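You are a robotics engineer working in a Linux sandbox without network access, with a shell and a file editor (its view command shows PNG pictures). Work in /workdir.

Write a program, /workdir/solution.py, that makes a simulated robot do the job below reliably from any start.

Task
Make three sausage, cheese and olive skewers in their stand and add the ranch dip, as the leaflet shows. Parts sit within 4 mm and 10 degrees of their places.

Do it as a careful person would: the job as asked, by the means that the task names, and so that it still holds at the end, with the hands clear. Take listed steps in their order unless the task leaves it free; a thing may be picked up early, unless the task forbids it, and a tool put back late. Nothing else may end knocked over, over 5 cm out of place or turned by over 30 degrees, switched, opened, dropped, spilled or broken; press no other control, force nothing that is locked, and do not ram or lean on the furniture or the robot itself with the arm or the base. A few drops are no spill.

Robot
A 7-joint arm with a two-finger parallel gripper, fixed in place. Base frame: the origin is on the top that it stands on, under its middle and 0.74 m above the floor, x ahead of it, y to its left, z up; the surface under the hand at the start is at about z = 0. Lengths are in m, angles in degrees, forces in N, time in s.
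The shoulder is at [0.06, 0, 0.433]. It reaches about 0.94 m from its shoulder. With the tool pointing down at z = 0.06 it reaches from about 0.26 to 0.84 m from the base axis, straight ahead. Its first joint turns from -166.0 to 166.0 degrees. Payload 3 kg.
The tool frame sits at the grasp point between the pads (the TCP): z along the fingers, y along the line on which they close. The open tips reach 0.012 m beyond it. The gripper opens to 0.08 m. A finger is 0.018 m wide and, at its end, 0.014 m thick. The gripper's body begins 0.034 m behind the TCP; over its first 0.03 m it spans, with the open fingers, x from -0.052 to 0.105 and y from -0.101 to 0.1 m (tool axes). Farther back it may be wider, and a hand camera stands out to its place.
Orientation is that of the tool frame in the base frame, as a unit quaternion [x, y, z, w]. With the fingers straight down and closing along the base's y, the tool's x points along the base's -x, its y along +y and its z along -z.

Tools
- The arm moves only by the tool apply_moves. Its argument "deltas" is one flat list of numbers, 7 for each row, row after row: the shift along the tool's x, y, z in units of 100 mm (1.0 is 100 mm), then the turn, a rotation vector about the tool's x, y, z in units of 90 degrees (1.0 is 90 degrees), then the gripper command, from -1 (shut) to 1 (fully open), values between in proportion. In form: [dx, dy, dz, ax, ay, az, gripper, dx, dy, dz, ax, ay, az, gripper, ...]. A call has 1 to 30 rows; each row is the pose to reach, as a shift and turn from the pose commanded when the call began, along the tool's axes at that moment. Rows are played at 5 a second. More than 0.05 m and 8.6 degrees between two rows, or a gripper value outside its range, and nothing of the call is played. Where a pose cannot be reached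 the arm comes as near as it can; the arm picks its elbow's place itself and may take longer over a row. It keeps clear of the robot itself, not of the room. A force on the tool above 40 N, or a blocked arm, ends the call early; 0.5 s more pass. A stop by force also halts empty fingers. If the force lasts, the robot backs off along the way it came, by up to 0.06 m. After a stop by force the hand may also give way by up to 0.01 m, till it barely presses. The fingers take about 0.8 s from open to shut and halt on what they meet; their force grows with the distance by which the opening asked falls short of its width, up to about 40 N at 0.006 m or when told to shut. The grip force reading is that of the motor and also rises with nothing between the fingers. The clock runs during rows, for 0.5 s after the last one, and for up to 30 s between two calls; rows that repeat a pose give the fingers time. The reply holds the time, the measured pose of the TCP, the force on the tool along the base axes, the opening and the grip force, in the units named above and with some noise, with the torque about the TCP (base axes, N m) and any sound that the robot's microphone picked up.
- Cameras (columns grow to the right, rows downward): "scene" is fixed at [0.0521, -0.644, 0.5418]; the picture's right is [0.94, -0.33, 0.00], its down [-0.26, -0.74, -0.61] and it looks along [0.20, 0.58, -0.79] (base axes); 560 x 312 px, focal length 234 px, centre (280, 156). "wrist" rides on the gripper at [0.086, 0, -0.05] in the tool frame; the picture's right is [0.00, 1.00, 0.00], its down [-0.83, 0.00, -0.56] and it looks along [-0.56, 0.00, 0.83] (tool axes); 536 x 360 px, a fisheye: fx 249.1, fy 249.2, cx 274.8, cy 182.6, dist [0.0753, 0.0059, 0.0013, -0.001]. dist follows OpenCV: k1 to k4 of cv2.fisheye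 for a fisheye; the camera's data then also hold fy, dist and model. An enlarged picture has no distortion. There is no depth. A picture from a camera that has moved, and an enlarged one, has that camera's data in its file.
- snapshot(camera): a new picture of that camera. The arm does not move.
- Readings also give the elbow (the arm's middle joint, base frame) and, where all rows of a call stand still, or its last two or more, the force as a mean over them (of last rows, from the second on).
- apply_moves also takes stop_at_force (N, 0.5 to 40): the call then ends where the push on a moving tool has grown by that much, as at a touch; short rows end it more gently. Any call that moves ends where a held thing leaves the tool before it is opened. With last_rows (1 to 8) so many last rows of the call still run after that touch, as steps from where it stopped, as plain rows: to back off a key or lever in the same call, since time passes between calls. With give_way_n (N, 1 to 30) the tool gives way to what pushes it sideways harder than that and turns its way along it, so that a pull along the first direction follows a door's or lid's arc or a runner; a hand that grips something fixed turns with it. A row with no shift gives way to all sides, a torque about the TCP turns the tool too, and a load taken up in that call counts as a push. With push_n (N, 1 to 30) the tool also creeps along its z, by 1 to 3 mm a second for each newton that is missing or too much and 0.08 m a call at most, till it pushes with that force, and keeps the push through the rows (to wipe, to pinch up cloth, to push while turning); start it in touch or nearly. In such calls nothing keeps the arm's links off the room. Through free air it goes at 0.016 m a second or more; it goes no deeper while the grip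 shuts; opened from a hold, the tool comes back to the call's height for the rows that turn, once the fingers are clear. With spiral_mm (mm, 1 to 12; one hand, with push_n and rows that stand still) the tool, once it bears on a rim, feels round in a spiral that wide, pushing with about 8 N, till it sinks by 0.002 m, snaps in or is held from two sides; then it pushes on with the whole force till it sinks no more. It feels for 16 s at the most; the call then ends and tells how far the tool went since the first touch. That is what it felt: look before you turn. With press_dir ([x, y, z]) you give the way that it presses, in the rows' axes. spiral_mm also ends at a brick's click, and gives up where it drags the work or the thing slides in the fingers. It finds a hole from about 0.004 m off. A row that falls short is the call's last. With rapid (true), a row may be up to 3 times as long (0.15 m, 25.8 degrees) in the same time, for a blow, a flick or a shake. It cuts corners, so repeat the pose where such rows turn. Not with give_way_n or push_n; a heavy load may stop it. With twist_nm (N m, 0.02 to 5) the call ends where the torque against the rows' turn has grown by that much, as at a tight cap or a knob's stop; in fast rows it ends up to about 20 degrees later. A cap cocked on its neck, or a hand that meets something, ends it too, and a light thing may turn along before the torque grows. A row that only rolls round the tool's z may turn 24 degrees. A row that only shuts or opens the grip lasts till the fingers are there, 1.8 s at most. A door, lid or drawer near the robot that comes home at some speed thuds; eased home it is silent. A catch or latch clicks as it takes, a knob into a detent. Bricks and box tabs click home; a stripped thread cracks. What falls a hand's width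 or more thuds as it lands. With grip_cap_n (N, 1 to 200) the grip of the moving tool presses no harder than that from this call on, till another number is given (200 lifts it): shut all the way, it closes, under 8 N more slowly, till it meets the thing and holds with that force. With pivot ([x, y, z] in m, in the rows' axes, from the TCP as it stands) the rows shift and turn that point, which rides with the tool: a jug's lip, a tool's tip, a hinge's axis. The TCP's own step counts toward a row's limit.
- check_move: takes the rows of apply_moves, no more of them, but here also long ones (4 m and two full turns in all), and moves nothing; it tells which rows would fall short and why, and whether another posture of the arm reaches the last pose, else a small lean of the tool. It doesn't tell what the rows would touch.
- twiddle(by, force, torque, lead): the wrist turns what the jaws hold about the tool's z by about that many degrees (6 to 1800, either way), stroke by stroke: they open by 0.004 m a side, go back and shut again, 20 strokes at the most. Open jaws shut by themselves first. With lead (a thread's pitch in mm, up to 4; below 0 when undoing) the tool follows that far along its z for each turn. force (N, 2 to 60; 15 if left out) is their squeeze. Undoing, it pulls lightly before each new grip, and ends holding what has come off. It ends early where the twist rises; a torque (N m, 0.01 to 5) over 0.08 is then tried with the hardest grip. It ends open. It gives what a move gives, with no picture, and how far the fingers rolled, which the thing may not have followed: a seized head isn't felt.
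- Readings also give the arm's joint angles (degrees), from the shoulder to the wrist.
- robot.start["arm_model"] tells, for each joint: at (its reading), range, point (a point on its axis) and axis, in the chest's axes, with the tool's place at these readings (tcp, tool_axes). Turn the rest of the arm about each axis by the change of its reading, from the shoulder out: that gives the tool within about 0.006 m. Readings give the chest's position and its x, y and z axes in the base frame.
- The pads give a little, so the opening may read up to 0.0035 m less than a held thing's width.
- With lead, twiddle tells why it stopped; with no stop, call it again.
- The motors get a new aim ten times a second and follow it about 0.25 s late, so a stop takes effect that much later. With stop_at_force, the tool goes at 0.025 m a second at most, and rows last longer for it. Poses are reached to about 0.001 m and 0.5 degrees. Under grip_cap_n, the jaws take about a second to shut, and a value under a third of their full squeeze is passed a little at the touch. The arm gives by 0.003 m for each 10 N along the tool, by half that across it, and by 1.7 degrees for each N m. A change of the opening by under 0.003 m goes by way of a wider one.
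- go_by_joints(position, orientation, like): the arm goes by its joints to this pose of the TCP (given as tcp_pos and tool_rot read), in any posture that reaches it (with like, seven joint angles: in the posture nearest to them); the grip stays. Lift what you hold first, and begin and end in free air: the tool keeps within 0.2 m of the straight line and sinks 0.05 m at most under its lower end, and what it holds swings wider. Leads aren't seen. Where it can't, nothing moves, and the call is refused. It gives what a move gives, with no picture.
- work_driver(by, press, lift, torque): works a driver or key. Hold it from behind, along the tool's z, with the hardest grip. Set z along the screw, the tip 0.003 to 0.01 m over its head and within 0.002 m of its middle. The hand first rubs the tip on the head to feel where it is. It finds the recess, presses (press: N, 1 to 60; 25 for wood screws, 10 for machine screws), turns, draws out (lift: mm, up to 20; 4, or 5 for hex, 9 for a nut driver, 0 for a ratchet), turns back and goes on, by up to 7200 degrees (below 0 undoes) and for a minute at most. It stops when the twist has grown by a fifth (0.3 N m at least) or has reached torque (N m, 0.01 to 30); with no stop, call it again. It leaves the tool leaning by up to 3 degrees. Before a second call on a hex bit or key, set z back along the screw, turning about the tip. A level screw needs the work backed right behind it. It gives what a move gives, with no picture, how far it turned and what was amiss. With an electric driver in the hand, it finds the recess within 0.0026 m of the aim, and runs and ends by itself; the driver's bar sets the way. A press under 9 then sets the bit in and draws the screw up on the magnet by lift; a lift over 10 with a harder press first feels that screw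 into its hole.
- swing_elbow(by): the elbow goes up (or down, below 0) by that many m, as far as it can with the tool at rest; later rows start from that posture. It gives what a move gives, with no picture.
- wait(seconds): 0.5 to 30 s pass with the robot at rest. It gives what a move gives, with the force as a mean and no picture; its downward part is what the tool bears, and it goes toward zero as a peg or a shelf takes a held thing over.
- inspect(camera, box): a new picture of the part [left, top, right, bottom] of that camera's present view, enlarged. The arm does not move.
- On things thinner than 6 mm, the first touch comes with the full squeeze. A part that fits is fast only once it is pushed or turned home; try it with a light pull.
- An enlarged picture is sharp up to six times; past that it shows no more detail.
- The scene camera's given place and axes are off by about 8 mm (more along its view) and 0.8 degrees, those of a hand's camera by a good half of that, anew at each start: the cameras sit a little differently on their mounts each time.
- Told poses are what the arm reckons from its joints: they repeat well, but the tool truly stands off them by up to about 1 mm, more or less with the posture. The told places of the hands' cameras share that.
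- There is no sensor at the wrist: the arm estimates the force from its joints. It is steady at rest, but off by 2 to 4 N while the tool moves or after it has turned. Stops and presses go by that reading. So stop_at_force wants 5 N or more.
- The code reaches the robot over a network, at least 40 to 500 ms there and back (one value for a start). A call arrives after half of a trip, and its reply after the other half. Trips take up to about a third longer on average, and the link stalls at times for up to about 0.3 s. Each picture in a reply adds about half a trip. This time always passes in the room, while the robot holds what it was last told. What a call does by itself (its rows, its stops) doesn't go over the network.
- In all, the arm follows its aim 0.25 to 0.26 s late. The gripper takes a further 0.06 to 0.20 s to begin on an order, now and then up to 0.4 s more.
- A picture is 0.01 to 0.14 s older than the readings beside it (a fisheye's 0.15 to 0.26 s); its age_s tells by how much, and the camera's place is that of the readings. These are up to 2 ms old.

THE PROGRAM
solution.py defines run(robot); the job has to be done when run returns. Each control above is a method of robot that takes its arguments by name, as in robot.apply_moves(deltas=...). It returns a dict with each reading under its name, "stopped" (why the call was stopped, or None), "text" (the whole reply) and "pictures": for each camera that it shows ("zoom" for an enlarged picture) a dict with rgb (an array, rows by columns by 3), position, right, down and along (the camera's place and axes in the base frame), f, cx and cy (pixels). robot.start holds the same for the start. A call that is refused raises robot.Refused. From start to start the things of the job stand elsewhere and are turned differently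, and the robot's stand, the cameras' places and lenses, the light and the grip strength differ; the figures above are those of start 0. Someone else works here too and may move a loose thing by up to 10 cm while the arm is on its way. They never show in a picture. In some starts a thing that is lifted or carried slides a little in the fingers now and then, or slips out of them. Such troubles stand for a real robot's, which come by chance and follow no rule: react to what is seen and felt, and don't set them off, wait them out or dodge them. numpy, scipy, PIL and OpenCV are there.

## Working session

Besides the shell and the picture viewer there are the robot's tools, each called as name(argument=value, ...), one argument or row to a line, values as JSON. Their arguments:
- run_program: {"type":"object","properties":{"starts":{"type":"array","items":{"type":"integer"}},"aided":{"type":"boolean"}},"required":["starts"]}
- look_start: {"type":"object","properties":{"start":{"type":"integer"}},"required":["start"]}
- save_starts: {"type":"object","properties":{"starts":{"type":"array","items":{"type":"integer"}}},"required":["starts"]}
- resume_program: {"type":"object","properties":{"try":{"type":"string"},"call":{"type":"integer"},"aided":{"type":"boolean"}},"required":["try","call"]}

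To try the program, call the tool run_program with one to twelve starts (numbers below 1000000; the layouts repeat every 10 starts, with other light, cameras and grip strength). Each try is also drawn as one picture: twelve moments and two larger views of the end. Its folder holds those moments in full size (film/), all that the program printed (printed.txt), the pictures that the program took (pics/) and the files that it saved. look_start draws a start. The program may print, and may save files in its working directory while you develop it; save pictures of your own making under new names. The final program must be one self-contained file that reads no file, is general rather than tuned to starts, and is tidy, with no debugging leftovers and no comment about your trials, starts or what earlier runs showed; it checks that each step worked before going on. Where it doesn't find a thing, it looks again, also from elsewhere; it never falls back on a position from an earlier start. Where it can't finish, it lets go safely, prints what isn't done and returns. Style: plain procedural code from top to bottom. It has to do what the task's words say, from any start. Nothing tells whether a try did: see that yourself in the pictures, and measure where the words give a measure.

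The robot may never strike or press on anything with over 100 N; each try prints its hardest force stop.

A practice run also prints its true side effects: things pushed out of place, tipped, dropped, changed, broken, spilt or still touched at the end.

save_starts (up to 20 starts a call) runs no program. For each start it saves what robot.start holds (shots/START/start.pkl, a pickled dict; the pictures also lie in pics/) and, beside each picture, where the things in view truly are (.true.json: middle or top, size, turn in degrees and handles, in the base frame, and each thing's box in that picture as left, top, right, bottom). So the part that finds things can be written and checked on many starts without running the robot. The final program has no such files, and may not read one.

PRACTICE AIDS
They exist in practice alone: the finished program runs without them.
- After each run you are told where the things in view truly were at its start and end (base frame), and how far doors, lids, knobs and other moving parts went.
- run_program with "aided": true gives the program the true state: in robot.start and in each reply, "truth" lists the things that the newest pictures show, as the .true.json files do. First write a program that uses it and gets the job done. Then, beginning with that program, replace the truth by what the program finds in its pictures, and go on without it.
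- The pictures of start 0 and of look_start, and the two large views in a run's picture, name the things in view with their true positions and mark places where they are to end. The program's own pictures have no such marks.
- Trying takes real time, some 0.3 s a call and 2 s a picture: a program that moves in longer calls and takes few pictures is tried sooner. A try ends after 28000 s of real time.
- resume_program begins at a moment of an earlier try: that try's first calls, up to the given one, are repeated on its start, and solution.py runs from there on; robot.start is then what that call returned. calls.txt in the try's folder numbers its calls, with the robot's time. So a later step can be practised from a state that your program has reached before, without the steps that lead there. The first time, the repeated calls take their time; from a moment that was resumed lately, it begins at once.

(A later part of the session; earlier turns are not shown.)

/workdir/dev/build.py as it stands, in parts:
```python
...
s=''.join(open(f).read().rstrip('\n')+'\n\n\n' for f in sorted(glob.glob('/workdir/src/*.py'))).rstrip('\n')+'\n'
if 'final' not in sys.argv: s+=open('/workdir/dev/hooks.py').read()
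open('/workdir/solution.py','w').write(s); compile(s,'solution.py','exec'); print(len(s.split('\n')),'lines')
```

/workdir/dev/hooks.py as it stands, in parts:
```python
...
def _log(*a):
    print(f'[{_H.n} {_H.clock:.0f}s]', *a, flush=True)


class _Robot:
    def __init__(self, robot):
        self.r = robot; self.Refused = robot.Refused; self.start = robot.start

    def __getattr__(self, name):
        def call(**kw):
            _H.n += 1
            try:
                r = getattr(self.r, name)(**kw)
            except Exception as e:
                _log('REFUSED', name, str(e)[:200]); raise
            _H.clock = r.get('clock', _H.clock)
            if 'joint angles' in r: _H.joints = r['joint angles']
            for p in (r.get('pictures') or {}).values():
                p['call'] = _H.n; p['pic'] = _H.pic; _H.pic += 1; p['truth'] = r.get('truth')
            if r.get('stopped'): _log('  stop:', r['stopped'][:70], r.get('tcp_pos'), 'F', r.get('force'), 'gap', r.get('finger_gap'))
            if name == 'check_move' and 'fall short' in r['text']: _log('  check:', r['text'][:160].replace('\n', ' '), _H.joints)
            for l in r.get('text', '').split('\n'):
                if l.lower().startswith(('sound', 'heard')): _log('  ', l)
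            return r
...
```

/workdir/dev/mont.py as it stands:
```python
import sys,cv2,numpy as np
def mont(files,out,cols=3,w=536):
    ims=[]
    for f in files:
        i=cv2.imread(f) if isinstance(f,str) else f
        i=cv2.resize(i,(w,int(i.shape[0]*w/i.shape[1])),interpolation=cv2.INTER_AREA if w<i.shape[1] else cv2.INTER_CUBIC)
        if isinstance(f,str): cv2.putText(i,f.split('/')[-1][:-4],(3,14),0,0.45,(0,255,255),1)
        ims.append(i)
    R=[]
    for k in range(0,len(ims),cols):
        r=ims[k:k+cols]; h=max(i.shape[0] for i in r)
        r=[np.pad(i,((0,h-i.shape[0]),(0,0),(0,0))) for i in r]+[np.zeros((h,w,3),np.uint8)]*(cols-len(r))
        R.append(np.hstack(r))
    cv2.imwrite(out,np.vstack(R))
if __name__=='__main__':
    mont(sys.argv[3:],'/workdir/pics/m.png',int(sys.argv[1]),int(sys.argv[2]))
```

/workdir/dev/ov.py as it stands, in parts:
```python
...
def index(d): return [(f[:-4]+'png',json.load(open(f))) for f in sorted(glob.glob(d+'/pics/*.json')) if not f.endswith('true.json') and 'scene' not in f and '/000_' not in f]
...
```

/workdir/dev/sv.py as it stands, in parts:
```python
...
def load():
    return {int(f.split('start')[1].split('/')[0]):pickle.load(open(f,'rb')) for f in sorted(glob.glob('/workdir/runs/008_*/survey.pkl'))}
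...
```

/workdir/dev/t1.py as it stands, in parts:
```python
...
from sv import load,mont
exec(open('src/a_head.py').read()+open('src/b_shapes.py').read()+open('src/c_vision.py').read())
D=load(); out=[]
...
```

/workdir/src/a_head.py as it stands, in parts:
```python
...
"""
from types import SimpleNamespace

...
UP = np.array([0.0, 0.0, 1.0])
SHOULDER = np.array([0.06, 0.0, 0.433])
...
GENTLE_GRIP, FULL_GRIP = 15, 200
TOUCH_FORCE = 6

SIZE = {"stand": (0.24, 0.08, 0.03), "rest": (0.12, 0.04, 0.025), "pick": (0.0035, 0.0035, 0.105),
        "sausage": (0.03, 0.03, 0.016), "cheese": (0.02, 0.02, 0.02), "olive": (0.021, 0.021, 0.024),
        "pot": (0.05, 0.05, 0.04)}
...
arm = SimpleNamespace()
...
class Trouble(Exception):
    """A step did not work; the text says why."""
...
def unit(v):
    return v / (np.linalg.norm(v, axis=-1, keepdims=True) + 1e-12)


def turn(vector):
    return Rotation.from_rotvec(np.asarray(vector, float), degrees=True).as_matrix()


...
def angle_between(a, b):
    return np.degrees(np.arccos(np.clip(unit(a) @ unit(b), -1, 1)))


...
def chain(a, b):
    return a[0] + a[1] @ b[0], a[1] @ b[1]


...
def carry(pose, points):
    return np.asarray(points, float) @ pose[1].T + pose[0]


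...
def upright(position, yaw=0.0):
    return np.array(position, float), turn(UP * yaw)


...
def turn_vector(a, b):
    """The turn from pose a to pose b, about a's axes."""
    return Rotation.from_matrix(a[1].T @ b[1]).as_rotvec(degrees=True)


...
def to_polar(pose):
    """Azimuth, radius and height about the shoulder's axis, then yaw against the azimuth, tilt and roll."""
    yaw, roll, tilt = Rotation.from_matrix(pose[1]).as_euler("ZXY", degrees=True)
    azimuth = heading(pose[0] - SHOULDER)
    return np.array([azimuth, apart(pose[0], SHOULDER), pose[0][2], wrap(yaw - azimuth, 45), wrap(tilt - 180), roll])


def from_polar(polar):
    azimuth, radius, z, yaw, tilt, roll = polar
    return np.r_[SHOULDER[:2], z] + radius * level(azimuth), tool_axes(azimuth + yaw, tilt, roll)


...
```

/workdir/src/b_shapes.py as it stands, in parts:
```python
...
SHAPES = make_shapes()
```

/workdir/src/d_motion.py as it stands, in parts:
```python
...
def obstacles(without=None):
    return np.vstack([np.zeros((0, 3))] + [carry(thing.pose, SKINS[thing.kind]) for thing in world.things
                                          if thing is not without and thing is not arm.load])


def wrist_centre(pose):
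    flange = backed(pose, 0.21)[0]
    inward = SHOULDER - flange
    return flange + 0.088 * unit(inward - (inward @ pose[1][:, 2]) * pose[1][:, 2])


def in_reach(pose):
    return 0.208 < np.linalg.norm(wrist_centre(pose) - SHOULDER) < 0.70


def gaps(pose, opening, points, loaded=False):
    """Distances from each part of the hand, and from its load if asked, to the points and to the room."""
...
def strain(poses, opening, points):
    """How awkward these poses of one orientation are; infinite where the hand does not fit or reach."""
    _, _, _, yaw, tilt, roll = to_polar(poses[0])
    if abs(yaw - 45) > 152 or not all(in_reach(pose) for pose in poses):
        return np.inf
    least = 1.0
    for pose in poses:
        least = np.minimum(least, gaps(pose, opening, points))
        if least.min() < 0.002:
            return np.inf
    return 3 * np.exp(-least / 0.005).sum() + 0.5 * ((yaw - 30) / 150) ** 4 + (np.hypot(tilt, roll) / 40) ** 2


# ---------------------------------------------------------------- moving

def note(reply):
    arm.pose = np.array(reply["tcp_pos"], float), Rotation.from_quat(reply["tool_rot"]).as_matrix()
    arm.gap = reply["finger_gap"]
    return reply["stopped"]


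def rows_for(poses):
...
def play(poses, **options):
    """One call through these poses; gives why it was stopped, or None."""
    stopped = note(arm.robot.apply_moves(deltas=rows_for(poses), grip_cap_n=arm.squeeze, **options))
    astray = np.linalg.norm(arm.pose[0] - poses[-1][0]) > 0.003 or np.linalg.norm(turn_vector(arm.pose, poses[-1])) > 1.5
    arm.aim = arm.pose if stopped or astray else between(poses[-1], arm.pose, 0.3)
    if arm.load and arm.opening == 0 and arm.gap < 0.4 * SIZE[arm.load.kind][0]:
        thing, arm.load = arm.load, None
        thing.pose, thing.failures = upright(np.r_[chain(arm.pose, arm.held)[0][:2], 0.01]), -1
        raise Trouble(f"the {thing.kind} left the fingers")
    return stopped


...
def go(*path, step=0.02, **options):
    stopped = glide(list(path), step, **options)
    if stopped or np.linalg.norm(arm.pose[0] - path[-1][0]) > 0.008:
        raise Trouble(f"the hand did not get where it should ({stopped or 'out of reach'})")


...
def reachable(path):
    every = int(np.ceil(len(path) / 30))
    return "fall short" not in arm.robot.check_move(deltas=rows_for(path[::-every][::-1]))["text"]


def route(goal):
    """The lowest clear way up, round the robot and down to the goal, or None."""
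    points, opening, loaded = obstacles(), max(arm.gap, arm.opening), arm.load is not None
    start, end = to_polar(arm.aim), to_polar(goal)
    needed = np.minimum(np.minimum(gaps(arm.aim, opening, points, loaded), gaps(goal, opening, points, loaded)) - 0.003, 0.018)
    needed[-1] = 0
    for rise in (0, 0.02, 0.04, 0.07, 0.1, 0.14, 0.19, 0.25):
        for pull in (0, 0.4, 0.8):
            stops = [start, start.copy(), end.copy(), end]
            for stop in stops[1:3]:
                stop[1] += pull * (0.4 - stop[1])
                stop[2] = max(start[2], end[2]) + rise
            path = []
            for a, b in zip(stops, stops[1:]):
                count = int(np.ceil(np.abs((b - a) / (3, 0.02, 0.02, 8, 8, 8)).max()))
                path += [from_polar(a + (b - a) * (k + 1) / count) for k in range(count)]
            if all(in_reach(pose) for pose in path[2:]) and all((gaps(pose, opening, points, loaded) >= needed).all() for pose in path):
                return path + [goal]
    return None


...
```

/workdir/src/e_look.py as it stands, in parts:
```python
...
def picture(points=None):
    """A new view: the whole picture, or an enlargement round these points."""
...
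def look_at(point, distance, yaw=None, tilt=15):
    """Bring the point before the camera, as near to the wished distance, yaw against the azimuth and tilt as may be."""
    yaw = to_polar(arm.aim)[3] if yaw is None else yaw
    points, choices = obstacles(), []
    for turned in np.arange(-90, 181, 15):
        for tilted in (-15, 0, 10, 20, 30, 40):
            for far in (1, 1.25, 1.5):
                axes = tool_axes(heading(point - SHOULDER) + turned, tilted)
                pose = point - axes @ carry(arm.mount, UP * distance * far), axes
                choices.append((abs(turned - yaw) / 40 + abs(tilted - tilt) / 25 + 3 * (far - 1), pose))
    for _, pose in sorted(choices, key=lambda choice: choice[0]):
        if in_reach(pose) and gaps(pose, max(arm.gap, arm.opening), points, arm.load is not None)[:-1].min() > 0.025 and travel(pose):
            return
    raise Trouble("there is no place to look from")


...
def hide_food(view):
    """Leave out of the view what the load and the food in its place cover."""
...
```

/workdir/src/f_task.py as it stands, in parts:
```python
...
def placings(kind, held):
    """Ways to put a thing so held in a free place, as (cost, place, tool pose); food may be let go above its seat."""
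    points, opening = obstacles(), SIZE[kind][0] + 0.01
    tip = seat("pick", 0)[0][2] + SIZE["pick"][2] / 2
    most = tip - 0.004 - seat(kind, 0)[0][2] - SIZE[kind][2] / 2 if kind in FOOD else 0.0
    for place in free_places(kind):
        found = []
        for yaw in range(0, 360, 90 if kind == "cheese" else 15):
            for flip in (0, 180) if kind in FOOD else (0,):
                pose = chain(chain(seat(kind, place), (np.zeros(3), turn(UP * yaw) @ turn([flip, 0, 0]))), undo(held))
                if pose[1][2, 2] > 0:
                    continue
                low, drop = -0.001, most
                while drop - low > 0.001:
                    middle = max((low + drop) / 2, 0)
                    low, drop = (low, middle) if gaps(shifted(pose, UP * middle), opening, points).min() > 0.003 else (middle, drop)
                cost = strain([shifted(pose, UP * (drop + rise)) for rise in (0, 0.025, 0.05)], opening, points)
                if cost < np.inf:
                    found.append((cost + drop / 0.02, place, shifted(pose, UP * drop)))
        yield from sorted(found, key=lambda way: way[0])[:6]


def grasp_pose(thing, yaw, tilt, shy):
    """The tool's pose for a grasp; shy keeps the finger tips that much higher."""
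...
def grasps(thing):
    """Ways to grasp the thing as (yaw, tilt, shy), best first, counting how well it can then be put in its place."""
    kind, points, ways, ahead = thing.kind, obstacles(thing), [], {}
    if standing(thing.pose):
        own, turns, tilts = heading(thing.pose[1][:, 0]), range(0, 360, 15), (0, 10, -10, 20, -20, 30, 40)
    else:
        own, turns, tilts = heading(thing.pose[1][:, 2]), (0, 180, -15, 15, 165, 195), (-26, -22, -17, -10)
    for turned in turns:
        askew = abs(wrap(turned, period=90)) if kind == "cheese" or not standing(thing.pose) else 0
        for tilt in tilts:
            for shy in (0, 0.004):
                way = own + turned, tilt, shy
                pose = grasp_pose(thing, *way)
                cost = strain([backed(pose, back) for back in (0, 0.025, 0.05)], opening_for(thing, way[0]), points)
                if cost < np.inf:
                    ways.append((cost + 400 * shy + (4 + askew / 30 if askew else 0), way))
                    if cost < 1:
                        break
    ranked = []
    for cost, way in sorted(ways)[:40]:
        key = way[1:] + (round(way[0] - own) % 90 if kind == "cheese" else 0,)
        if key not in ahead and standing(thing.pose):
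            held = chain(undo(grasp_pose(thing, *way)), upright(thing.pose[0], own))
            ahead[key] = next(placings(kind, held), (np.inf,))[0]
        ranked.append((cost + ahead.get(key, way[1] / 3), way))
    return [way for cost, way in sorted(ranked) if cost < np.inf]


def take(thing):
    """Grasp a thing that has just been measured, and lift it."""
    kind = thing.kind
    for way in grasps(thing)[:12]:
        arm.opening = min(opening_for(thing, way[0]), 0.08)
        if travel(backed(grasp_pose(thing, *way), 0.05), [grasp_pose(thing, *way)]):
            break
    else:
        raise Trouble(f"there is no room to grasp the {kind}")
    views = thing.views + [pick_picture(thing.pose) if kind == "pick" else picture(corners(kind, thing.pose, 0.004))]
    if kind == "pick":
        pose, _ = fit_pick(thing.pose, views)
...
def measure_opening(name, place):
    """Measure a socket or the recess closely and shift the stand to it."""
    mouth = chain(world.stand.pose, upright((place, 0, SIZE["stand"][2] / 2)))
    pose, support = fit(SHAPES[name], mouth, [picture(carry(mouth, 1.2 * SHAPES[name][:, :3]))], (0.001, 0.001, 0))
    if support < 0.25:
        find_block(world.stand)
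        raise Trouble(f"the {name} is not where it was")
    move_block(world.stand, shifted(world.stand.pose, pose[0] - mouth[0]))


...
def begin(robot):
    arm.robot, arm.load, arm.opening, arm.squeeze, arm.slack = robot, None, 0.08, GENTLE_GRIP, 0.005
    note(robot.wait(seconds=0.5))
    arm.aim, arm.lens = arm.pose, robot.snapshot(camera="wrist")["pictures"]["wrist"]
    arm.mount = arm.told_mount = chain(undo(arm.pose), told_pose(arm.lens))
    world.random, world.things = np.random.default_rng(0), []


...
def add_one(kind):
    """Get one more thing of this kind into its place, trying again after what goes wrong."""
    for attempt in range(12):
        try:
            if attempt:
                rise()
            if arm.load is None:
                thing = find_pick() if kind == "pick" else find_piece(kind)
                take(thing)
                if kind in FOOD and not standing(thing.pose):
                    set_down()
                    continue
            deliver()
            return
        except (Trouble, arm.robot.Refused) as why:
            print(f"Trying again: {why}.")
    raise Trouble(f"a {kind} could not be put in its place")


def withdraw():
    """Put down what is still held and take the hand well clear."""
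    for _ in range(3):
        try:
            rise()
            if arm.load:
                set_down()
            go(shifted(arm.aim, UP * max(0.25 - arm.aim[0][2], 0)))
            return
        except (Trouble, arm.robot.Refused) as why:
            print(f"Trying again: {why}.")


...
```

run_program(
  starts=[0],
  aided=true,
)

```text
start 0: the program ran to its end; ended at 202 s after 72 calls; force stops 0; side effects: none; picture: runs/014_start0/film.png
truly, at the start (base frame, m): skewer stand middle [0.335, -0.388, 0.015], turned -177.0 degrees; sausage slice middle [0.065, -0.387, 0.008], turned 5.0 degrees; cheese cube middle [0.41, -0.269, 0.01], turned -85.0 degrees; green olive middle [0.335, -0.586, 0.012], turned 163.0 degrees; steel pick middle [0.155, -0.249, 0.058], turned -82.0 degrees; sausage slice middle [0.373, -0.107, 0.015], turned 78.0 degrees; cheese cube middle [0.106, -0.452, 0.01], turned 40.0 degrees; green olive middle [0.135, -0.175, 0.012], turned -4.0 degrees; steel pick middle [0.16, -0.289, 0.058], turned -82.0 degrees; sausage slice middle [0.436, -0.144, 0.008], turned -41.0 degrees; cheese cube middle [0.281, -0.194, 0.01], turned -26.0 degrees; green olive middle [0.286, -0.277, 0.012], turned 100.0 degrees; steel pick middle [0.166, -0.328, 0.058], turned -82.0 degrees; ranch pot middle [0.18, -0.564, 0.02], turned 29.0 degrees; narrow tasting plate middle [0.34, -0.512, 0.004], turned -90.0 degrees; skewer leaflet middle [0.576, -0.305, 0.133], turned -92.0 degrees
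truly, at the end (base frame, m): skewer stand middle [0.335, -0.388, 0.015], turned -177.0 degrees; sausage slice middle [0.065, -0.387, 0.008], turned 5.0 degrees; cheese cube middle [0.41, -0.269, 0.01], turned -85.0 degrees; green olive middle [0.335, -0.586, 0.012], turned 163.0 degrees; steel pick middle [0.155, -0.249, 0.058], turned -82.0 degrees; sausage slice middle [0.373, -0.107, 0.015], turned 78.0 degrees; cheese cube middle [0.106, -0.452, 0.01], turned 40.0 degrees; green olive middle [0.135, -0.175, 0.012], turned -4.0 degrees; steel pick middle [0.16, -0.289, 0.058], turned -82.0 degrees; sausage slice middle [0.436, -0.144, 0.008], turned -41.0 degrees; cheese cube middle [0.281, -0.194, 0.01], turned -26.0 degrees; green olive middle [0.286, -0.277, 0.012], turned 100.0 degrees; steel pick middle [0.166, -0.328, 0.058], turned -82.0 degrees; ranch pot middle [0.18, -0.564, 0.02], turned 29.0 degrees; pick rest middle [0.162, -0.289, 0.013], turned -82.0 degrees; long tasting plate middle [0.305, -0.105, 0.004], turned -90.0 degrees
0.2    0.37   0.24 -26.3  -25.     0.  ] [-151.1, -27.5, 98.5, 162.1, 93.5, 6.0, -34.7] 
  swing [-158.8, -14.7, 104.5, 161.5, 91.2, -6.0, -37.6] 1.2 None [-0.0005  0.0002  0.0001] clock: 67.5 tcp_pos: [0.1226, -0.3612, 0.2358] tool_rot: [0.782, 0.585, -0.174, 0.127] force: [-3.6,
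8 [-50.74   0.31   0.24 -84.03  20.     0.  ] [-121.8, -36.7, 71.2, 164.4, 67.3, 61.3, 26.7] 
9 [-78.58   0.28   0.2   33.63  10.     0.  ] [-135.9, -22.7, 72.9, 169.8, 35.5, 32.2, -53.9] 
  swing [-124.8, -15.9, 56.8, 171.1, 19.4, 28.4, -42.9] 1.3 None [-0.0001  0.     -0.0001] clock: 81.7 tcp_pos: [0.1156, -0.276, 0.2025] tool_rot: [0.382, 0.92, 0.034, -0.08] force: [-1.4, -3
10 [-64.97   0.42   0.23 166.37  30.     0.  ] [-163.6, -21.2, 97.8, 166.5, -28.7, -18.7, -124.4] SHORT
  joints [-62.7, -11.7, 2.7, 146.1, 0.7, 55.4, -0.7] 3.8 None clock: 94.8 tcp_pos: [0.2606, -0.3465, 0.3301] tool_rot: [0.497, 0.864, 0.043, -0.074] force: [-3.9,
11 [-80.03   0.31   0.21 100.66   0.     0.  ] [-60.7, -9.8, -23.2, 171.5, -12.9, 18.2, -91.8] 
12 [-35.05   0.37   0.22 182.72  10.     0.  ] [-17.4, -3.5, -18.8, 167.0, -2.3, 6.5, -181.5] 
13 [-56.41   0.31   0.22 -71.2   20.     0.  ] [-47.6, -9.6, -14.9, 166.5, 28.3, 34.7, 40.7] 
14 [-46.27   0.3    0.24 179.56 -25.     0.  ] [28.6, -28.8, -80.4, 155.2, -30.9, 62.2, -154.6] 
15 [-65.67   0.36   0.22  28.54  10.     0.  ] [-17.5, -3.0, -48.2, 158.0, -12.5, 33.8, -17.1] 
  swing [-17.5, -3.0, -48.2, 158.0, -12.5, 33.8, -17.1] 1.0 None [0. 0. 0.] clock: 149.2 tcp_pos: [0.206, -0.3242, 0.2157] tool_rot: [0.319, 0.944, 0.029, -0.085] force: [-0.9,
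16 [-51.27   0.38   0.24 -56.36 -20.     0.  ] [-33.9, -5.5, -19.1, 160.9, -56.3, 21.6, 106.9] 
17 [-62.55   0.38   0.23 -43.79  20.     0.  ] [-27.7, 2.5, -38.6, 148.7, 19.8, 46.4, 24.0] 
  swing [-27.7, 2.5, -38.6, 148.8, 19.8, 46.4, 24.0] 0.9 None [0.0001 0.0001 0.    ] clock: 160.2 tcp_pos: [0.2357, -0.3388, 0.2298] tool_rot: [0.788, 0.591, 0.139, -0.102] force: [-3.7
18 [-81.48   0.41   0.23 -75.09   0.     0.  ] [-36.4, -0.9, -45.3, 154.5, -1.9, 26.3, 76.5] 
19 [-54.72   0.39   0.21 176.23  30.     0.  ] [-70.4, 6.4, 12.1, 147.9, -163.7, 4.3, -17.1] 
  joints [-59.7, -11.6, -0.2, 146.1, -0.4, 55.5, 0.3] 4.7 None clock: 184.6 tcp_pos: [0.2603, -0.3463, 0.33] tool_rot: [0.497, 0.863, 0.041, -0.076] force: [-3.1, 
20 [-80.61   0.37   0.23  98.84  30.     0.  ] [-64.7, -3.7, -8.7, 158.2, -54.1, 38.2, -44.4] 
21 [-53.37   0.3    0.23 -81.42  20.     0.  ] [-61.5, -14.7, 3.2, 169.5, 36.5, 35.8, 44.5]
```

```bash
cd /workdir; cat > dev/emu.py <<'E'
import sys,pickle,numpy as np
sys.path.insert(0,'/workdir/dev')
from ov import *
M,chest,L=pickle.load(open('/workdir/runs/014_start0/log.pkl','rb'))
P=np.array(M['point'])+chest; A=unit(np.array(M['axis'])); at=np.array(M['at']); RNG=np.array(M['range'])
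T0=np.array(M['tcp'])+chest, Rotation.from_matrix(np.array(M['tool_axes']).T).as_matrix()
def fk(q):
    pose=np.zeros(3),np.eye(3); pts=[];ax=[]
    for p,a,R in zip(P,A,turn(A*(q-at)[:,None])):
        pts.append(carry(pose,p)); ax.append(pose[1]@a); pose=chain(pose,(p-R@p,R))
    pose=chain(pose,T0); ax=np.array(ax)
    return pose,np.vstack([np.cross(ax,pose[0]-np.array(pts)).T,ax.T])
def ik(q,goal,W,rest=None,k=0,lam=0.01,rw=1):
    for _ in range(6):
        pose,J=fk(q); e=np.r_[goal[0]-pose[0],rw*np.radians(pose[1]@turn_vector(pose,goal))]; J=J*np.r_[1,1,1,rw,rw,rw][:,None]
        Ji=(W[:,None]*J.T)@np.linalg.inv(J@(W[:,None]*J.T)+lam**2*np.eye(6))
        q=np.clip(q+np.degrees(Ji@e),*RNG.T)
        if np.linalg.norm(e)<1e-3: break
    return q
if __name__=='__main__':
    for _,aim,poses,q0,q1,pose,st in L[:60]:
        q=np.array(q0,float); f=fk(np.array(q1))[0]
        for p in poses: q=ik(q,p,np.ones(7))
        print(np.round(np.linalg.norm(f[0]-pose[0])*1000,1),np.round(q1).astype(int),np.round(q-q1).astype(int))
E
python3 dev/emu.py
```

```text
0.5 [-58  -2  -5 154   0  28   6] [-1  0  2  0  0  0  0]
0.4 [-60   2 -10 158   1  19  55] [-1  0  1  0  0  0  0]
0.8 [-61   3  -8 158   2  19  -4] [-1  0  1  0  0  0  0]
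0.6 [-63   4  -4 158   0  18 -62] [-1  0  1  0  0  0  0]
0.4 [ -67    5    0  158   -1   17 -120] [-1  0  1  0  0  0 -1]
0.9 [ -78    7   10  150    4   33 -164] [ 6  0 -6  0  1  0 -1]
0.8 [ -76    5    9  154   30   28 -128] [-1  0  1  0 -1  0  1]
0.7 [ -70    4   14  158   71    9 -102] [-2  0  2  0  1  0 -1]
0.4 [ -10   16  -40  142  159   -8 -124] [ 0  0 -1  0  4  0 -5]
0.5 [ -4  25 -38 136 152 -21 -77] [  4   2  -7  -1  12   1 -13]
0.4 [-59  -5  -1 152 -22  50 -35] [-1  0  1  0  0  0  0]
0.5 [-61  -1  -3 160 -60  35 -39] [-1  0  1  0 -1  0  1]
0.7 [ -33   -6  -20  162    5   32 -158] [-2  0  2  0  0  0  0]
0.2 [ -32  -12  -11  163    1   49 -172] [ 4  0 -5  0 -1  0  1]
0.5 [ -41  -12  -20  165   23   40 -138] [-1  0  1  0  1  0  0]
0.4 [ -42  -14  -21  170   57   15 -106] [ 2  0 -1  0  1 -1 -1]
0.1 [-142  -28   88  163  106   15  -69] [ 149   33 -165  -14   58  -22  -81]
0.7 [-151  -28   98  162   94    6  -35] [-3  5  2 -1  1 -5 -3]
0.4 [-124  -37   73  164   66   59   25] [ 4  5 -4  1 -3 -5  2]
0.4 [-122  -37   71  164   67   61   27] [0 0 0 0 0 0 0]
0.1 [-134  -29   76  163   47   52  -12] [0 0 0 0 0 0 0]
0.9 [-136  -23   73  170   36   32  -54] [0 0 0 0 0 0 0]
0.3 [-132  -12   67  165  -20   23  -67] [-2 -1  2  0  2 -1 -1]
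0.4 [-162  -26   91  163  -56  -16  -92] [0 0 0 0 0 0 1]
0.5 [-164  -21   98  166  -29  -19 -124] [  0 -16  -1  -6 -29 -14  23]
0.1 [-63 -14  -9 163 -10  34 -49] [-1  0  1  0  0  0  0]
0.6 [-61 -10 -23 172 -13  18 -92] [ 0  0  1  0  1 -1 -1]
1.1 [ -37   -5  -17  168  -20   12 -140] [-1  0  2  0  1  0 -1]
0.3 [ -17   -4  -19  167   -2    6 -182] [-1  0  1  0 -1  0  1]
0.6 [-38  -5  -5 165 -40  17 -87] [-1  0  1  0  0  0  0]
0.6 [-39  -5  -4 161 -24  34 -39] [-1  0  1  0  0  0  0]
0.4 [-42  -4  -8 158  -2  43  -2] [-1  0  1  0  0  0  0]
0.6 [-47  -8 -14 164  21  38  33] [-1  0  1  0  1  0 -1]
0.4 [-48 -10 -15 166  28  35  41] [0 0 0 0 0 0 0]
0.5 [-45 -12 -11 167  -1  33  12] [-1  0  1  0  1  0  0]
0.7 [-34 -17 -23 174 -15  22 -38] [-3  0  3  0  3  0 -2]
0.4 [ -3 -27 -62 170 -26  32 -94] [ -9   5  13   1  15  -2 -10]
0.4 [  22  -30  -78  158  -29   57 -144] [ 0  0  0  0  0  0 -1]
0.5 [  29  -29  -80  155  -31   62 -155] [0 0 0 0 0 0 0]
0.1 [   3  -24  -70  165  -26   34 -108] [0 0 0 0 0 0 0]
0.4 [-16 -10 -51 165 -24  25 -44] [0 0 0 0 0 0 0]
0.2 [-18  -3 -48 158 -12  34 -17] [0 0 0 0 0 0 0]
0.6 [-31  -6 -30 165 -37  13  62] [ 1  0 -1  0  0  0  0]
0.5 [-34  -6 -19 161 -56  22 107] [0 0 0 0 0 0 0]
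0.7 [-28   2 -39 149  20  46  24] [0 0 0 0 0 0 0]
0.4 [-36  -1 -45 154  -2  26  76] [0 0 0 0 1 0 0]
0.7 [-34   2 -42 151   6  35  11] [0 0 0 0 0 0 0]
0.7 [-30   4 -36 149 -10  39 -32] [0 0 0 0 0 0 0]
0.7 [-27   2 -34 155 -47  27 -57] [0 0 0 0 0 0 0]
0.8 [ -31    6  -31  150 -134    4  -34] [ 1  0 -1  0  0  0  0]
0.4 [ -70    6   12  148 -164    4  -17] [ 11   0 -10   0   0   0   6]
0.2 [-61  -5  -5 150 -23  51 -36] [-1  0  1  0  0  0  0]
0.9 [-65  -4  -9 158 -54  38 -44] [-1  0  1  0 -1  0  1]
0.8 [-60   0  -6 151 -18  53 -20] [-1  0  1  0  0  0  0]
0.7 [-59  -3  -7 155   8  52  10] [-1  0  1  0  0  0  0]
0.6 [-62 -14   3 168  34  38  42] [ 6  0 -6  1 -2 -1  2]
0.3 [-62 -15   3 170  36  36  44] [0 0 0 0 0 0 0]
```

```bash
cd /workdir
f(){ grep -v "check:" runs/012_start$1/printed.txt | awk -v a=$2 -v b=$3 '{n=substr($1,2)+0; if ((n>=a&&n<=b)) print}' | cut -c1-165; }
f 20 90 116 | grep -v "d=[0-9][0-9]\.\|measure_block"; echo; f 24 95 111 | grep -v "d=[0-9][0-9]\.\|measure_block"; echo; f 23 297 312; echo; f 22 340 348
```

```text
[91 196s] fit#62 fit_pick tip s=0.61 at [ 0.1552 -0.2497  0.0571] d=0.1 yaw 98 tilt 2.0 err [ 0.2 -0.7 -0.9] true yaw -82.0 tilt 2
[91 196s] GRASPS pick [ 0.155 -0.25   0.057] 40 [[398.03, -10.0, 0.0], [413.03, -10.0, 0.0]]
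[95 204s] fit#64 fit_pick tip s=0.52 at [ 0.1552 -0.2494  0.0562] d=0.0 yaw 98 tilt 2.1 err [ 0.2 -0.4 -1.8] true yaw -82.0 tilt 2
[95 204s] fit#65 take tip s=0.61 at [ 0.1552 -0.2494  0.0562] d=0.0 yaw 98 tilt 2.1 err [ 0.2 -0.4 -1.8] true yaw -82.0 tilt 2
[100 213s] fit#66 measure_held ends hand s=0.35 at [ 0.0035 -0.0003  0.0338] d=0.7 yaw 38 tilt 2.2 err [ 0.3 -0.7 -0.5] true yaw -82.0 tilt 2
[100 213s] fit#67 measure_held ends hand s=0.36 at [ 0.0031 -0.0004  0.034 ] d=5.7 yaw 38 tilt 1.8 err [ 0.7 -0.5 -0.6] true yaw -82.0 tilt 2
[100 213s] fit#68 measure_held ends hand s=0.35 at [ 0.0036 -0.0003  0.0337] d=0.7 yaw 38 tilt 2.3 err [ 0.2 -0.8 -0.4] true yaw -82.0 tilt 2
[100 213s] fit#69 measure_held ends hand s=0.30 at [ 0.0041 -0.0003  0.0335] d=6.7 yaw 38 tilt 2.7 err [-0.2 -1.  -0.3] true yaw -82.0 tilt 2
[100 213s] fit#70 measure_held ends hand s=0.25 at [-0.0004 -0.0008  0.0531] d=8.6 yaw 38 tilt 10.0 err [  6.2   3.4 -18.8] true yaw -82.0 tilt 2
[100 213s] fit#71 measure_held ends hand s=0.25 at [-0.0007 -0.001   0.0539] d=7.5 yaw 38 tilt 10.2 err [  6.7   3.5 -19.5] true yaw -82.0 tilt 2
[100 213s] fit#72 measure_held ends hand s=0.36 at [ 0.0035 -0.0003  0.0338] d=0.0 yaw 38 tilt 2.2 err [ 0.3 -0.7 -0.5] true yaw -82.0 tilt 2
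[104 219s] OVER [ 0.025  -0.0001] [-57.392, 0.463, 0.14, 45.089, -7.713, 0.139] [-44.4, 22.5, -8.0, 143.0, 42.9, 11.9, -81.2]
[105 219s] fit#74 measure_opening socket s=0.73 at [ 0.3105 -0.39    0.0292] d=0.4 yaw -178 tilt 0.0 
[107 219s] fit#75 measure_held ends hand s=0.45 at [ 0.0035 -0.0004  0.0339] d=0.1 yaw -12 tilt 0.1 err [ 0.1 -0.4 -0.7] true yaw -132.0 tilt 0
[107 219s] fit#76 measure_held ends hand s=0.50 at [ 0.0034 -0.0004  0.0321] d=4.3 yaw -12 tilt 1.4 err [ 0.  -0.3  1.1] true yaw -132.0 tilt 0
[107 219s] fit#77 measure_held ends hand s=0.50 at [ 0.0039 -0.0003  0.0319] d=2.0 yaw -12 tilt 0.9 err [-0.5 -0.1  1.2] true yaw -132.0 tilt 0
[107 219s] fit#78 measure_held ends hand s=0.50 at [ 0.0044 -0.0003  0.0317] d=8.1 yaw -12 tilt 0.4 err [-1.   0.   1.3] true yaw -132.0 tilt 0
[107 219s] fit#80 measure_held ends hand s=0.24 at [ 0.0001 -0.0009  0.0503] d=7.0 yaw -12 tilt 6.6 err [  5.5  -2.  -16.6] true yaw -132.0 tilt 0
[107 219s] fit#81 measure_held ends hand s=0.50 at [ 0.0039 -0.0003  0.0319] d=0.0 yaw -12 tilt 0.9 err [-0.5 -0.2  1.2] true yaw -132.0 tilt 0
[110 228s] settle miss [ 0.3 -0.1 -0.4]
[111 230s]   stop: stopped in row 7: the force on the tool changed by as much as was aske [0.3103, -0.3895, 0.1156] F [0.3, -0.1, -1.5] gap 0.0028
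[113 250s]   stop: stopped in row 4: the force on the tool changed by as much as was aske [0.3101, -0.3898, 0.0921] F [-0.2, -0.4, 1.8] gap 0.0028
[114 252s] LET GO pick [ 0.3108 -0.3905  0.06  ] tcp z 0.0921
[116 254s] fit#83 fit_pick tip s=0.58 at [ 0.3088 -0.3908  0.0597] d=0.1 yaw -178 tilt 1.6 err [-0.2 -0.8 -1.3] true yaw -120.0 tilt 1

[99 224s] fit#66 measure_held ends hand s=0.51 at [-0.006   0.0001  0.0335] d=0.1 yaw -45 tilt 1.7 err [ 0.3 -0.1 -0.8] true yaw -90.0 tilt 2
[99 224s] fit#67 measure_held ends hand s=0.52 at [-0.005   0.0001  0.0328] d=5.2 yaw -45 tilt 2.2 err [-0.4  0.6 -0. ] true yaw -90.0 tilt 2
[99 224s] fit#68 measure_held ends hand s=0.51 at [-0.006   0.0001  0.0335] d=0.1 yaw -45 tilt 1.7 err [ 0.2 -0.1 -0.8] true yaw -90.0 tilt 2
[99 224s] fit#69 measure_held ends hand s=0.51 at [-0.0069  0.0001  0.0341] d=5.4 yaw -45 tilt 1.2 err [ 0.8 -0.6 -1.6] true yaw -90.0 tilt 2
[99 224s] fit#71 measure_held ends hand s=0.28 at [-0.0144 -0.0001  0.0512] d=4.9 yaw -45 tilt 6.6 err [  3.8  -3.9 -19.8] true yaw -90.0 tilt 2
[99 224s] fit#72 measure_held ends hand s=0.51 at [-0.006   0.0001  0.0335] d=0.0 yaw -45 tilt 1.7 err [ 0.2 -0.  -0.8] true yaw -90.0 tilt 2
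[103 233s] OVER [0.025  0.0005] [-52.54, 0.452, 0.141, -29.421, 11.536, 0.323] [-54.9, 22.2, 1.5, 138.2, 10.3, 30.1, 19.1]
[104 233s] fit#74 measure_opening socket s=0.74 at [ 0.3345 -0.3593  0.0295] d=0.4 yaw -97 tilt 0.0 
[106 233s] fit#75 measure_held ends hand s=0.51 at [-0.0062  0.0001  0.0336] d=0.2 yaw -82 tilt 0.3 err [-0.1 -0.6 -0.7] true yaw -125.0 tilt 0
[106 233s] fit#76 measure_held ends hand s=0.37 at [-0.0043  0.0007  0.0298] d=2.3 yaw -82 tilt 1.0 err [0.3 0.5 3.4] true yaw -125.0 tilt 0
[106 233s] fit#77 measure_held ends hand s=0.51 at [-0.0062  0.0001  0.0336] d=0.3 yaw -82 tilt 0.3 err [-0.1 -0.6 -0.7] true yaw -125.0 tilt 0
[106 233s] fit#78 measure_held ends hand s=0.52 at [-0.0072  0.0001  0.0342] d=5.1 yaw -82 tilt 0.2 err [ 0.  -1.4 -1.5] true yaw -125.0 tilt 0
[106 233s] fit#79 measure_held ends hand s=0.36 at [-0.01    0.0002  0.0412] d=5.2 yaw -82 tilt 2.1 err [ 0.4 -2.8 -8.9] true yaw -125.0 tilt 0
[106 233s] fit#80 measure_held ends hand s=0.31 at [-0.0127  0.0002  0.0466] d=7.0 yaw -82 tilt 3.5 err [  0.6  -4.4 -14.7] true yaw -125.0 tilt 0
[106 233s] fit#81 measure_held ends hand s=0.51 at [-0.0064  0.0001  0.0337] d=0.2 yaw -82 tilt 0.2 err [-0.1 -0.7 -0.8] true yaw -125.0 tilt 0
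[108 241s] settle miss [ 0.2 -0.1  0. ]
[109 243s]   stop: stopped in row 7: the force on the tool changed by as much as was aske [0.3347, -0.3599, 0.1158] F [-0.2, 1.6, 1.0] gap 0.0029

[298 525s] fit#197 is_seated cheese s=0.59 at [0.4565 0.0645 0.0553] d=0.6 yaw 51 tilt 0.4 err [-0.5  1.5 -0.7] true yaw -39.0 tilt 0
[302 529s] fit#205 measure_piece olive s=0.69 at [ 0.4994 -0.0128  0.0115] d=0.0 yaw 0 tilt 0.0 err [ 0.4  1.2 -0.5] true yaw -146.0 tilt 0
[302 529s] GRASPS olive [ 0.499 -0.013  0.011] 40 [[135.0, -10.0, 0.0], [135.0, -20.0, 0.0]]
[306 542s] fit#206 take olive s=0.38 at [ 0.4992 -0.0128  0.0119] d=0.4 yaw 0 tilt 0.0 err [44.2 50.2 -0.1] true yaw -146.0 tilt 0
[306 542s] fit#207 take olive s=0.06 at [ 0.4995 -0.0124  0.0119] d=0.5 yaw 0 tilt 0.0 err [44.5 50.6 -0.1] true yaw -146.0 tilt 0
[311 551s] fit#215 measure_piece olive s=0.68 at [ 0.5071 -0.1056  0.0112] d=0.0 yaw 0 tilt 0.0 err [ 0.1  0.4 -0.8] true yaw 168.0 tilt 0
[311 551s] GRASPS olive [ 0.507 -0.106  0.011] 40 [[105.0, -10.0, 0.0], [90.0, -10.0, 0.0]]

[340 612s] fit#226 fit_pick tip s=0.53 at [ 0.385  -0.2301  0.0594] d=0.0 yaw -90 tilt 3.0 err [ 0.   0.9 -1.6] true yaw 0.0 tilt 3
[342 617s] fit#227 measure_held olive hand s=0.72 at [0.0001 0.0008 0.0066] d=0.1 yaw 60 tilt 0.1 err [-0.5  0.7 -1.3] true yaw -31.0 tilt 180
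[342 617s] fit#228 measure_held olive hand s=0.72 at [0.0001 0.0008 0.0066] d=0.1 yaw 60 tilt 0.1 err [-0.5  0.7 -1.3] true yaw -31.0 tilt 180
[342 617s] fit#229 measure_held olive hand s=0.72 at [0.0001 0.0008 0.0066] d=0.0 yaw 60 tilt 0.1 err [-0.5  0.7 -1.3] true yaw -31.0 tilt 180
[343 620s] settle miss [-0.3  0.1  0.6]
[345 627s]   stop: stopped in row 16: the force on the tool changed by as much as was ask [0.3862, -0.2345, 0.0837] F [-0.4, -1.3, -0.5] gap 0.0201
[346 629s] LET GO olive [ 0.3866 -0.2322  0.0775] tcp z 0.0837
[348 631s] fit#230 is_seated olive s=0.58 at [ 0.3873 -0.2323  0.0767] d=1.0 yaw -90 tilt 0.3 err [ 0.3  0.7 -1.3] true yaw -31.0 tilt 180
```

```bash
cd /workdir; cat > dev/ed.py <<'E'
def sub(p,*pairs):
    p='/workdir/'+p; s=open(p).read()
    for a,b in pairs:
        assert s.count(a)==1,(p,a,s.count(a))
        s=s.replace(a,b)
    open(p,'w').write(s)
def block(p,start,end,new):
    p='/workdir/'+p; s=open(p).read(); i=s.index(start); j=s.index(end,i) if end else len(s)
    open(p,'w').write(s[:i]+new+s[j:])
E
python3 - <<'E'
import sys; sys.path.insert(0,'dev')
from ed import *
sub('src/d_motion.py',('''# ---------------------------------------------------------------- moving
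''','''# ---------------------------------------------------------------- the arm's posture

def read_model(start):
    model, chest = start["arm_model"], (np.array(start["chest position"]), np.transpose(start["chest axes"]))
    arm.pivots, arm.axes, arm.at = carry(chest, model["point"]), unit(model["axis"] @ chest[1].T), np.array(model["at"])
    position, axes = chain(chest, (np.array(model["tcp"]), np.transpose(model["tool_axes"])))
    arm.tool_at = position, Rotation.from_matrix(axes).as_matrix()
    arm.limits = np.transpose(model["range"]) + [[3], [-2]]
    arm.limits[:, 4] = -WRIST_FLIP, WRIST_FLIP


def forward(joints):
    """The tool's pose at these joint angles, and how it moves with each of them."""
    pose, pivots, axes = (np.zeros(3), np.eye(3)), [], []
    for pivot, axis, spin in zip(arm.pivots, arm.axes, turn(arm.axes * (joints - arm.at)[:, None])):
        pivots.append(carry(pose, pivot))
        axes.append(pose[1] @ axis)
        pose = chain(pose, (pivot - spin @ pivot, spin))
    pose = chain(pose, arm.tool_at)
    return pose, np.hstack([np.cross(axes, pose[0] - pivots), axes]).T


def follow(joints, path):
    """The joint angles after the path, the joints moving the least; None if one nears its end or the wrist flips."""
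    low, high = np.minimum(arm.limits[0], joints - 0.5), np.maximum(arm.limits[1], joints + 0.5)
    pose, rates = forward(joints)
    for goal in path:
        for _ in range(40):
            miss = np.r_[goal[0] - pose[0], np.radians(pose[1] @ turn_vector(pose, goal))]
            size = np.linalg.norm(miss)
            if size < 0.002:
                break
            joints = joints + np.degrees(rates.T @ np.linalg.solve(rates @ rates.T + 1e-4 * np.eye(6), miss / max(1, size / 0.07)))
            pose, rates = forward(joints)
        if size >= 0.002 or (joints < low).any() or (joints > high).any():
            return None
    return joints


def natural(*path):
    """The joint angles after the path when the arm comes to it from a posture with the elbow up, or None."""
    azimuth, _, _, yaw, _, _ = to_polar(path[0])
    return follow(np.array([azimuth, 15, 0, 130, 0, 45, -yaw]), path)


# ---------------------------------------------------------------- moving
'''),
('''    arm.gap = reply["finger_gap"]
    return reply["stopped"]
''','''    arm.gap, arm.joints = reply["finger_gap"], np.array(reply["joint angles"], float)
    return reply["stopped"]


def check_load():
    if arm.load and arm.opening == 0 and arm.gap < 0.4 * SIZE[arm.load.kind][0]:
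        thing, arm.load = arm.load, None
        thing.pose, thing.failures = upright(np.r_[chain(arm.pose, arm.held)[0][:2], 0.01]), -1
        raise Trouble(f"the {thing.kind} left the fingers")
'''),
('''    if arm.load and arm.opening == 0 and arm.gap < 0.4 * SIZE[arm.load.kind][0]:
        thing, arm.load = arm.load, None
        thing.pose, thing.failures = upright(np.r_[chain(arm.pose, arm.held)[0][:2], 0.01]), -1
        raise Trouble(f"the {thing.kind} left the fingers")
    return stopped
''','''    check_load()
    return stopped
'''))
block('src/d_motion.py','def route(goal)',None,'''def is_clear(path):
    """Whether the hand and its load keep their distance along the path, or as much of it as they have at its ends."""
    points, opening, loaded = obstacles(), max(arm.gap, arm.opening), arm.load is not None
    first, last = (gaps(pose, opening, points, loaded) for pose in (arm.aim, path[-1]))
    needed = np.r_[np.minimum(np.minimum(first, last) - 0.003, 0.018)[:-1], 0]
    return all((gaps(pose, opening, points, loaded) >= needed).all() for pose in path[1::2] + path[::2])


def holds_pot():
    return arm.load is not None and arm.load.kind == "pot"


def routes(goal):
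    """Ways up, round the robot and down to the goal, the lowest first."""
    start, end = to_polar(arm.aim), to_polar(goal)
    for rise in (0, 0.02, 0.04, 0.07, 0.1, 0.14, 0.19, 0.25):
        for pull, slant in ((0, 1), (0.4, 1), (0.4, 0), (0.8, 1), (0.8, 0)):
            stops = [start, start.copy(), end.copy(), end]
            for stop in stops[1:3]:
                stop[1] += pull * (0.4 - stop[1])
                stop[2] = max(start[2], end[2]) + rise
                stop[4:] *= 1 if holds_pot() else slant
            path = []
            for a, b in zip(stops, stops[1:]):
                count = int(np.ceil(np.abs((b - a) / (3, 0.02, 0.02, 8, 6, 6)).max()))
                path += [from_polar(a + (b - a) * (k + 1) / count) for k in range(count)]
            yield path + [goal]


def travel(goal, then=()):
    """Go to the goal if there is a way to it and the arm can go on through the further poses."""
    if natural(goal, *then) is None:
        return False
    ways = (path for path in routes(goal) if is_clear(path) and follow(arm.joints, path + list(then)) is not None)
    for path in islice(ways, 4):
        if reachable(path + list(then)):
            go(*path, step=0.025 if arm.load else 0.04)
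            return True
    return False


def straighten(beyond):
    """Where a joint has drifted more than this from the natural posture, go back to that, as near to here as is clear."""
    for rise in (0, 0.03, 0.06, 0.1, 0.15, 0.2):
        polar = to_polar(arm.aim)
        goal = from_polar(polar + (0, min(8 * rise, 1) * (0.4 - polar[1]), rise, 0, 0, 0))
        joints = natural(goal)
        if joints is None:
            continue
        if rise == 0 and abs(joints - arm.joints).max() < beyond:
            return
        path = [forward(arm.joints + share * (joints - arm.joints))[0] for share in np.linspace(0, 1, 25)]
        if is_clear(path) and not (holds_pot() and max(angle_between(pose[1] @ arm.held[1][:, 2], UP) for pose in path) > 8):
            note(arm.robot.go_by_joints(position=goal[0].tolist(), orientation=Rotation.from_matrix(goal[1]).as_quat().tolist(), like=joints.tolist()))
            arm.aim = arm.pose
            check_load()
            return
''')
sub('src/d_motion.py',('''    every = int(np.ceil(len(path) / 30))
    return "fall short" not in arm.robot.check_move(deltas=rows_for(path[::-every][::-1]))["text"]
''','''    every = int(np.ceil(len(path) / 29))
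    return "fall short" not in arm.robot.check_move(deltas=rows_for(path[-2::-every][::-1] + path[-1:]))["text"]
'''),
('''def in_reach(pose):
    return 0.208 < np.linalg.norm(wrist_centre(pose) - SHOULDER) < 0.70
''','''def reach_margin(pose):
    """How far the wrist is from being too near to the shoulder or too far from it."""
    stretch = np.linalg.norm(wrist_centre(pose) - SHOULDER)
    return min(stretch - 0.21, 0.70 - stretch)
'''),
('''    if abs(yaw - 45) > 152 or not all(in_reach(pose) for pose in poses):
        return np.inf
    least = 1.0
''','''    margin, least = min(reach_margin(pose) for pose in poses), 1.0
    if abs(yaw - 45) > 152 or margin < 0:
        return np.inf
'''),
('''    return 3 * np.exp(-least / 0.005).sum() + 0.5''','''    return 3 * np.exp(-least / 0.005).sum() + 2 * np.exp(-margin / 0.012) + 0.5'''))
sub('src/e_look.py',("if in_reach(pose) and gaps","if reach_margin(pose) > 0.01 and gaps"))
sub('src/a_head.py',("from types import","from itertools import islice\nfrom types import"),("TOUCH_FORCE = 6\n","TOUCH_FORCE = 6\nWRIST_FLIP = 85\n"))
sub('src/f_task.py',('''            if attempt:
                rise()
''','''            if attempt:
                rise()
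            straighten(15 if attempt else 25)
'''),('''    note(robot.wait(seconds=0.5))
''','''    read_model(robot.start)
    note(robot.wait(seconds=0.5))
'''),('''            rise()
            if arm.load:
''','''            rise()
            straighten(25)
            if arm.load:
'''),
("for way in grasps(thing)[:12]:","for way in grasps(thing):"))
sub('dev/hooks.py',("            if r.get('stopped')","            if name == 'go_by_joints': _log('  BY JOINTS', np.round(kw['like']), r['joint angles'], np.round(kw['position'], 3))\n            if r.get('stopped')"),
("self.start = robot.start","self.start = robot.start if 'arm_model' in robot.start else _pickle.load(open('/workdir/shots/0/start.pkl', 'rb'))"))
E
cat > dev/t8.py <<'E'
import sys,time,pickle; sys.path.insert(0,'dev')
from ov import *
read_model(pickle.load(open('shots/0/start.pkl','rb')))
np.set_printoptions(suppress=True)
t=time.time()
for r,z in ((0.2,0.015),(0.25,0.015),(0.3,0.015),(0.4,0.015),(0.24,0.09),(0.24,0.135),(0.33,0.09),(0.33,0.165),(0.45,0.165),(0.6,0.015)):
    print(r,z)
    for tilt in (-20,-10,0,10,20,30):
        print('  ',tilt,''.join(('.' if reach_margin(p)<0 else 'x') if (q:=natural(p)) is None else str(int(abs(q[4])//10)) for y in range(-105,196,15) for p in [from_polar([-40,r,z,y,tilt,0])]),end='')
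    print()
print(time.time()-t)
E
python3 dev/t8.py
```

```text
0.2 0.015
   -20 xxxxxxxxxxxxxx3321000   -10 xxxxxxxxxxxxxxx110000   0 xxxxxxxxxxxxxxxxxxxxx   10 xxx110000011xxxxxxxxx   20 xx33210001233xxxxxxxx   30 1x64321012346x1xxxxxx
0.25 0.015
   -20 xxxxxxxxxxxxx33321000   -10 xxxxxxxxxxxxx11110000   0 xxxxxxxxxxxxxxxxxxxxx   10 x1111000001111xxxxxxx   20 x3332100012333xxxxxxx   30 565431000134565xxxxxx
0.3 0.015
   -20 xxxxxxxxxxxx233221000   -10 xx11xxxxxxx1111110000   0 000000000000000000000   10 1111100000111111xxxxx   20 233221000122332xxxxxx   30 454321000123454xxxxxx
0.4 0.015
   -20 xxx21xxxxx12222211000   -10 x11100000001111110000   0 000000000000000000000   10 111110000011111100000   20 22221100011222221xxxx   30 4432210001223442xxxxx
0.24 0.09
   -20 xx...........x7542101   -10 .............55432101   0 .....................   10 .5543210123455.......   20 .x75421012457x.......   30 .8653210123568.....x.
0.24 0.135
   -20 .............86532101   -10 ..............7......   0 .....................   10 ..7.........7........   20 .8653210123568.......   30 .7543210123457.......
0.33 0.09
   -20 xxxxxxxxxxx5764321000   -10 xx3221000122333211000   0 000000000000000000000   10 333211000112333221000   20 7643210001234675xxxxx   30 x6532100012356xxxxxxx
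0.33 0.165
   -20 xxxxx.....xx754321000   -10 xxx5674x4765543211000   0 000000000000000000000   10 5432110001123455674xx   20 754321000123457xx....   30 764321000123467x.....
0.45 0.165
   -20 xxx554101455433211000   -10 x22221101122221110000   0 000000000000000000000   10 221110000011122221101   20 43321100011233455410x   30 6432210001223467xxxxx
0.6 0.015
   -20 x11110000011111110000   -10 x11000000000110000000   0 000000000000000000000   10 110000000000011000000   20 111110000011111110000   30 22211000001122221000x
6.642761707305908
```

```bash
cd /workdir; python3 - <<'E'
import sys; sys.path.insert(0,'dev')
from ed import *
sub('src/f_task.py',('''        yield from sorted(found, key=lambda way: way[0])[:6]
''','''        yield from islice((way for way in sorted(found, key=lambda way: way[0]) if natural(way[2]) is not None), 6)
'''),
('''    ranked = []
    for cost, way in sorted(ways)[:40]:
''','''    ranked = []
    for cost, way in islice((found for found in sorted(ways) if natural(grasp_pose(thing, *found[1])) is not None), 40):
'''),
("[picture(carry(mouth, 1.2 * SHAPES[name][:, :3]))]","[hide_food(picture(carry(mouth, 1.2 * SHAPES[name][:, :3])))]"))
E
python3 dev/ov.py 012_start20 4 330 259 260 264 266 269 270
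```

```text
(no output)
```

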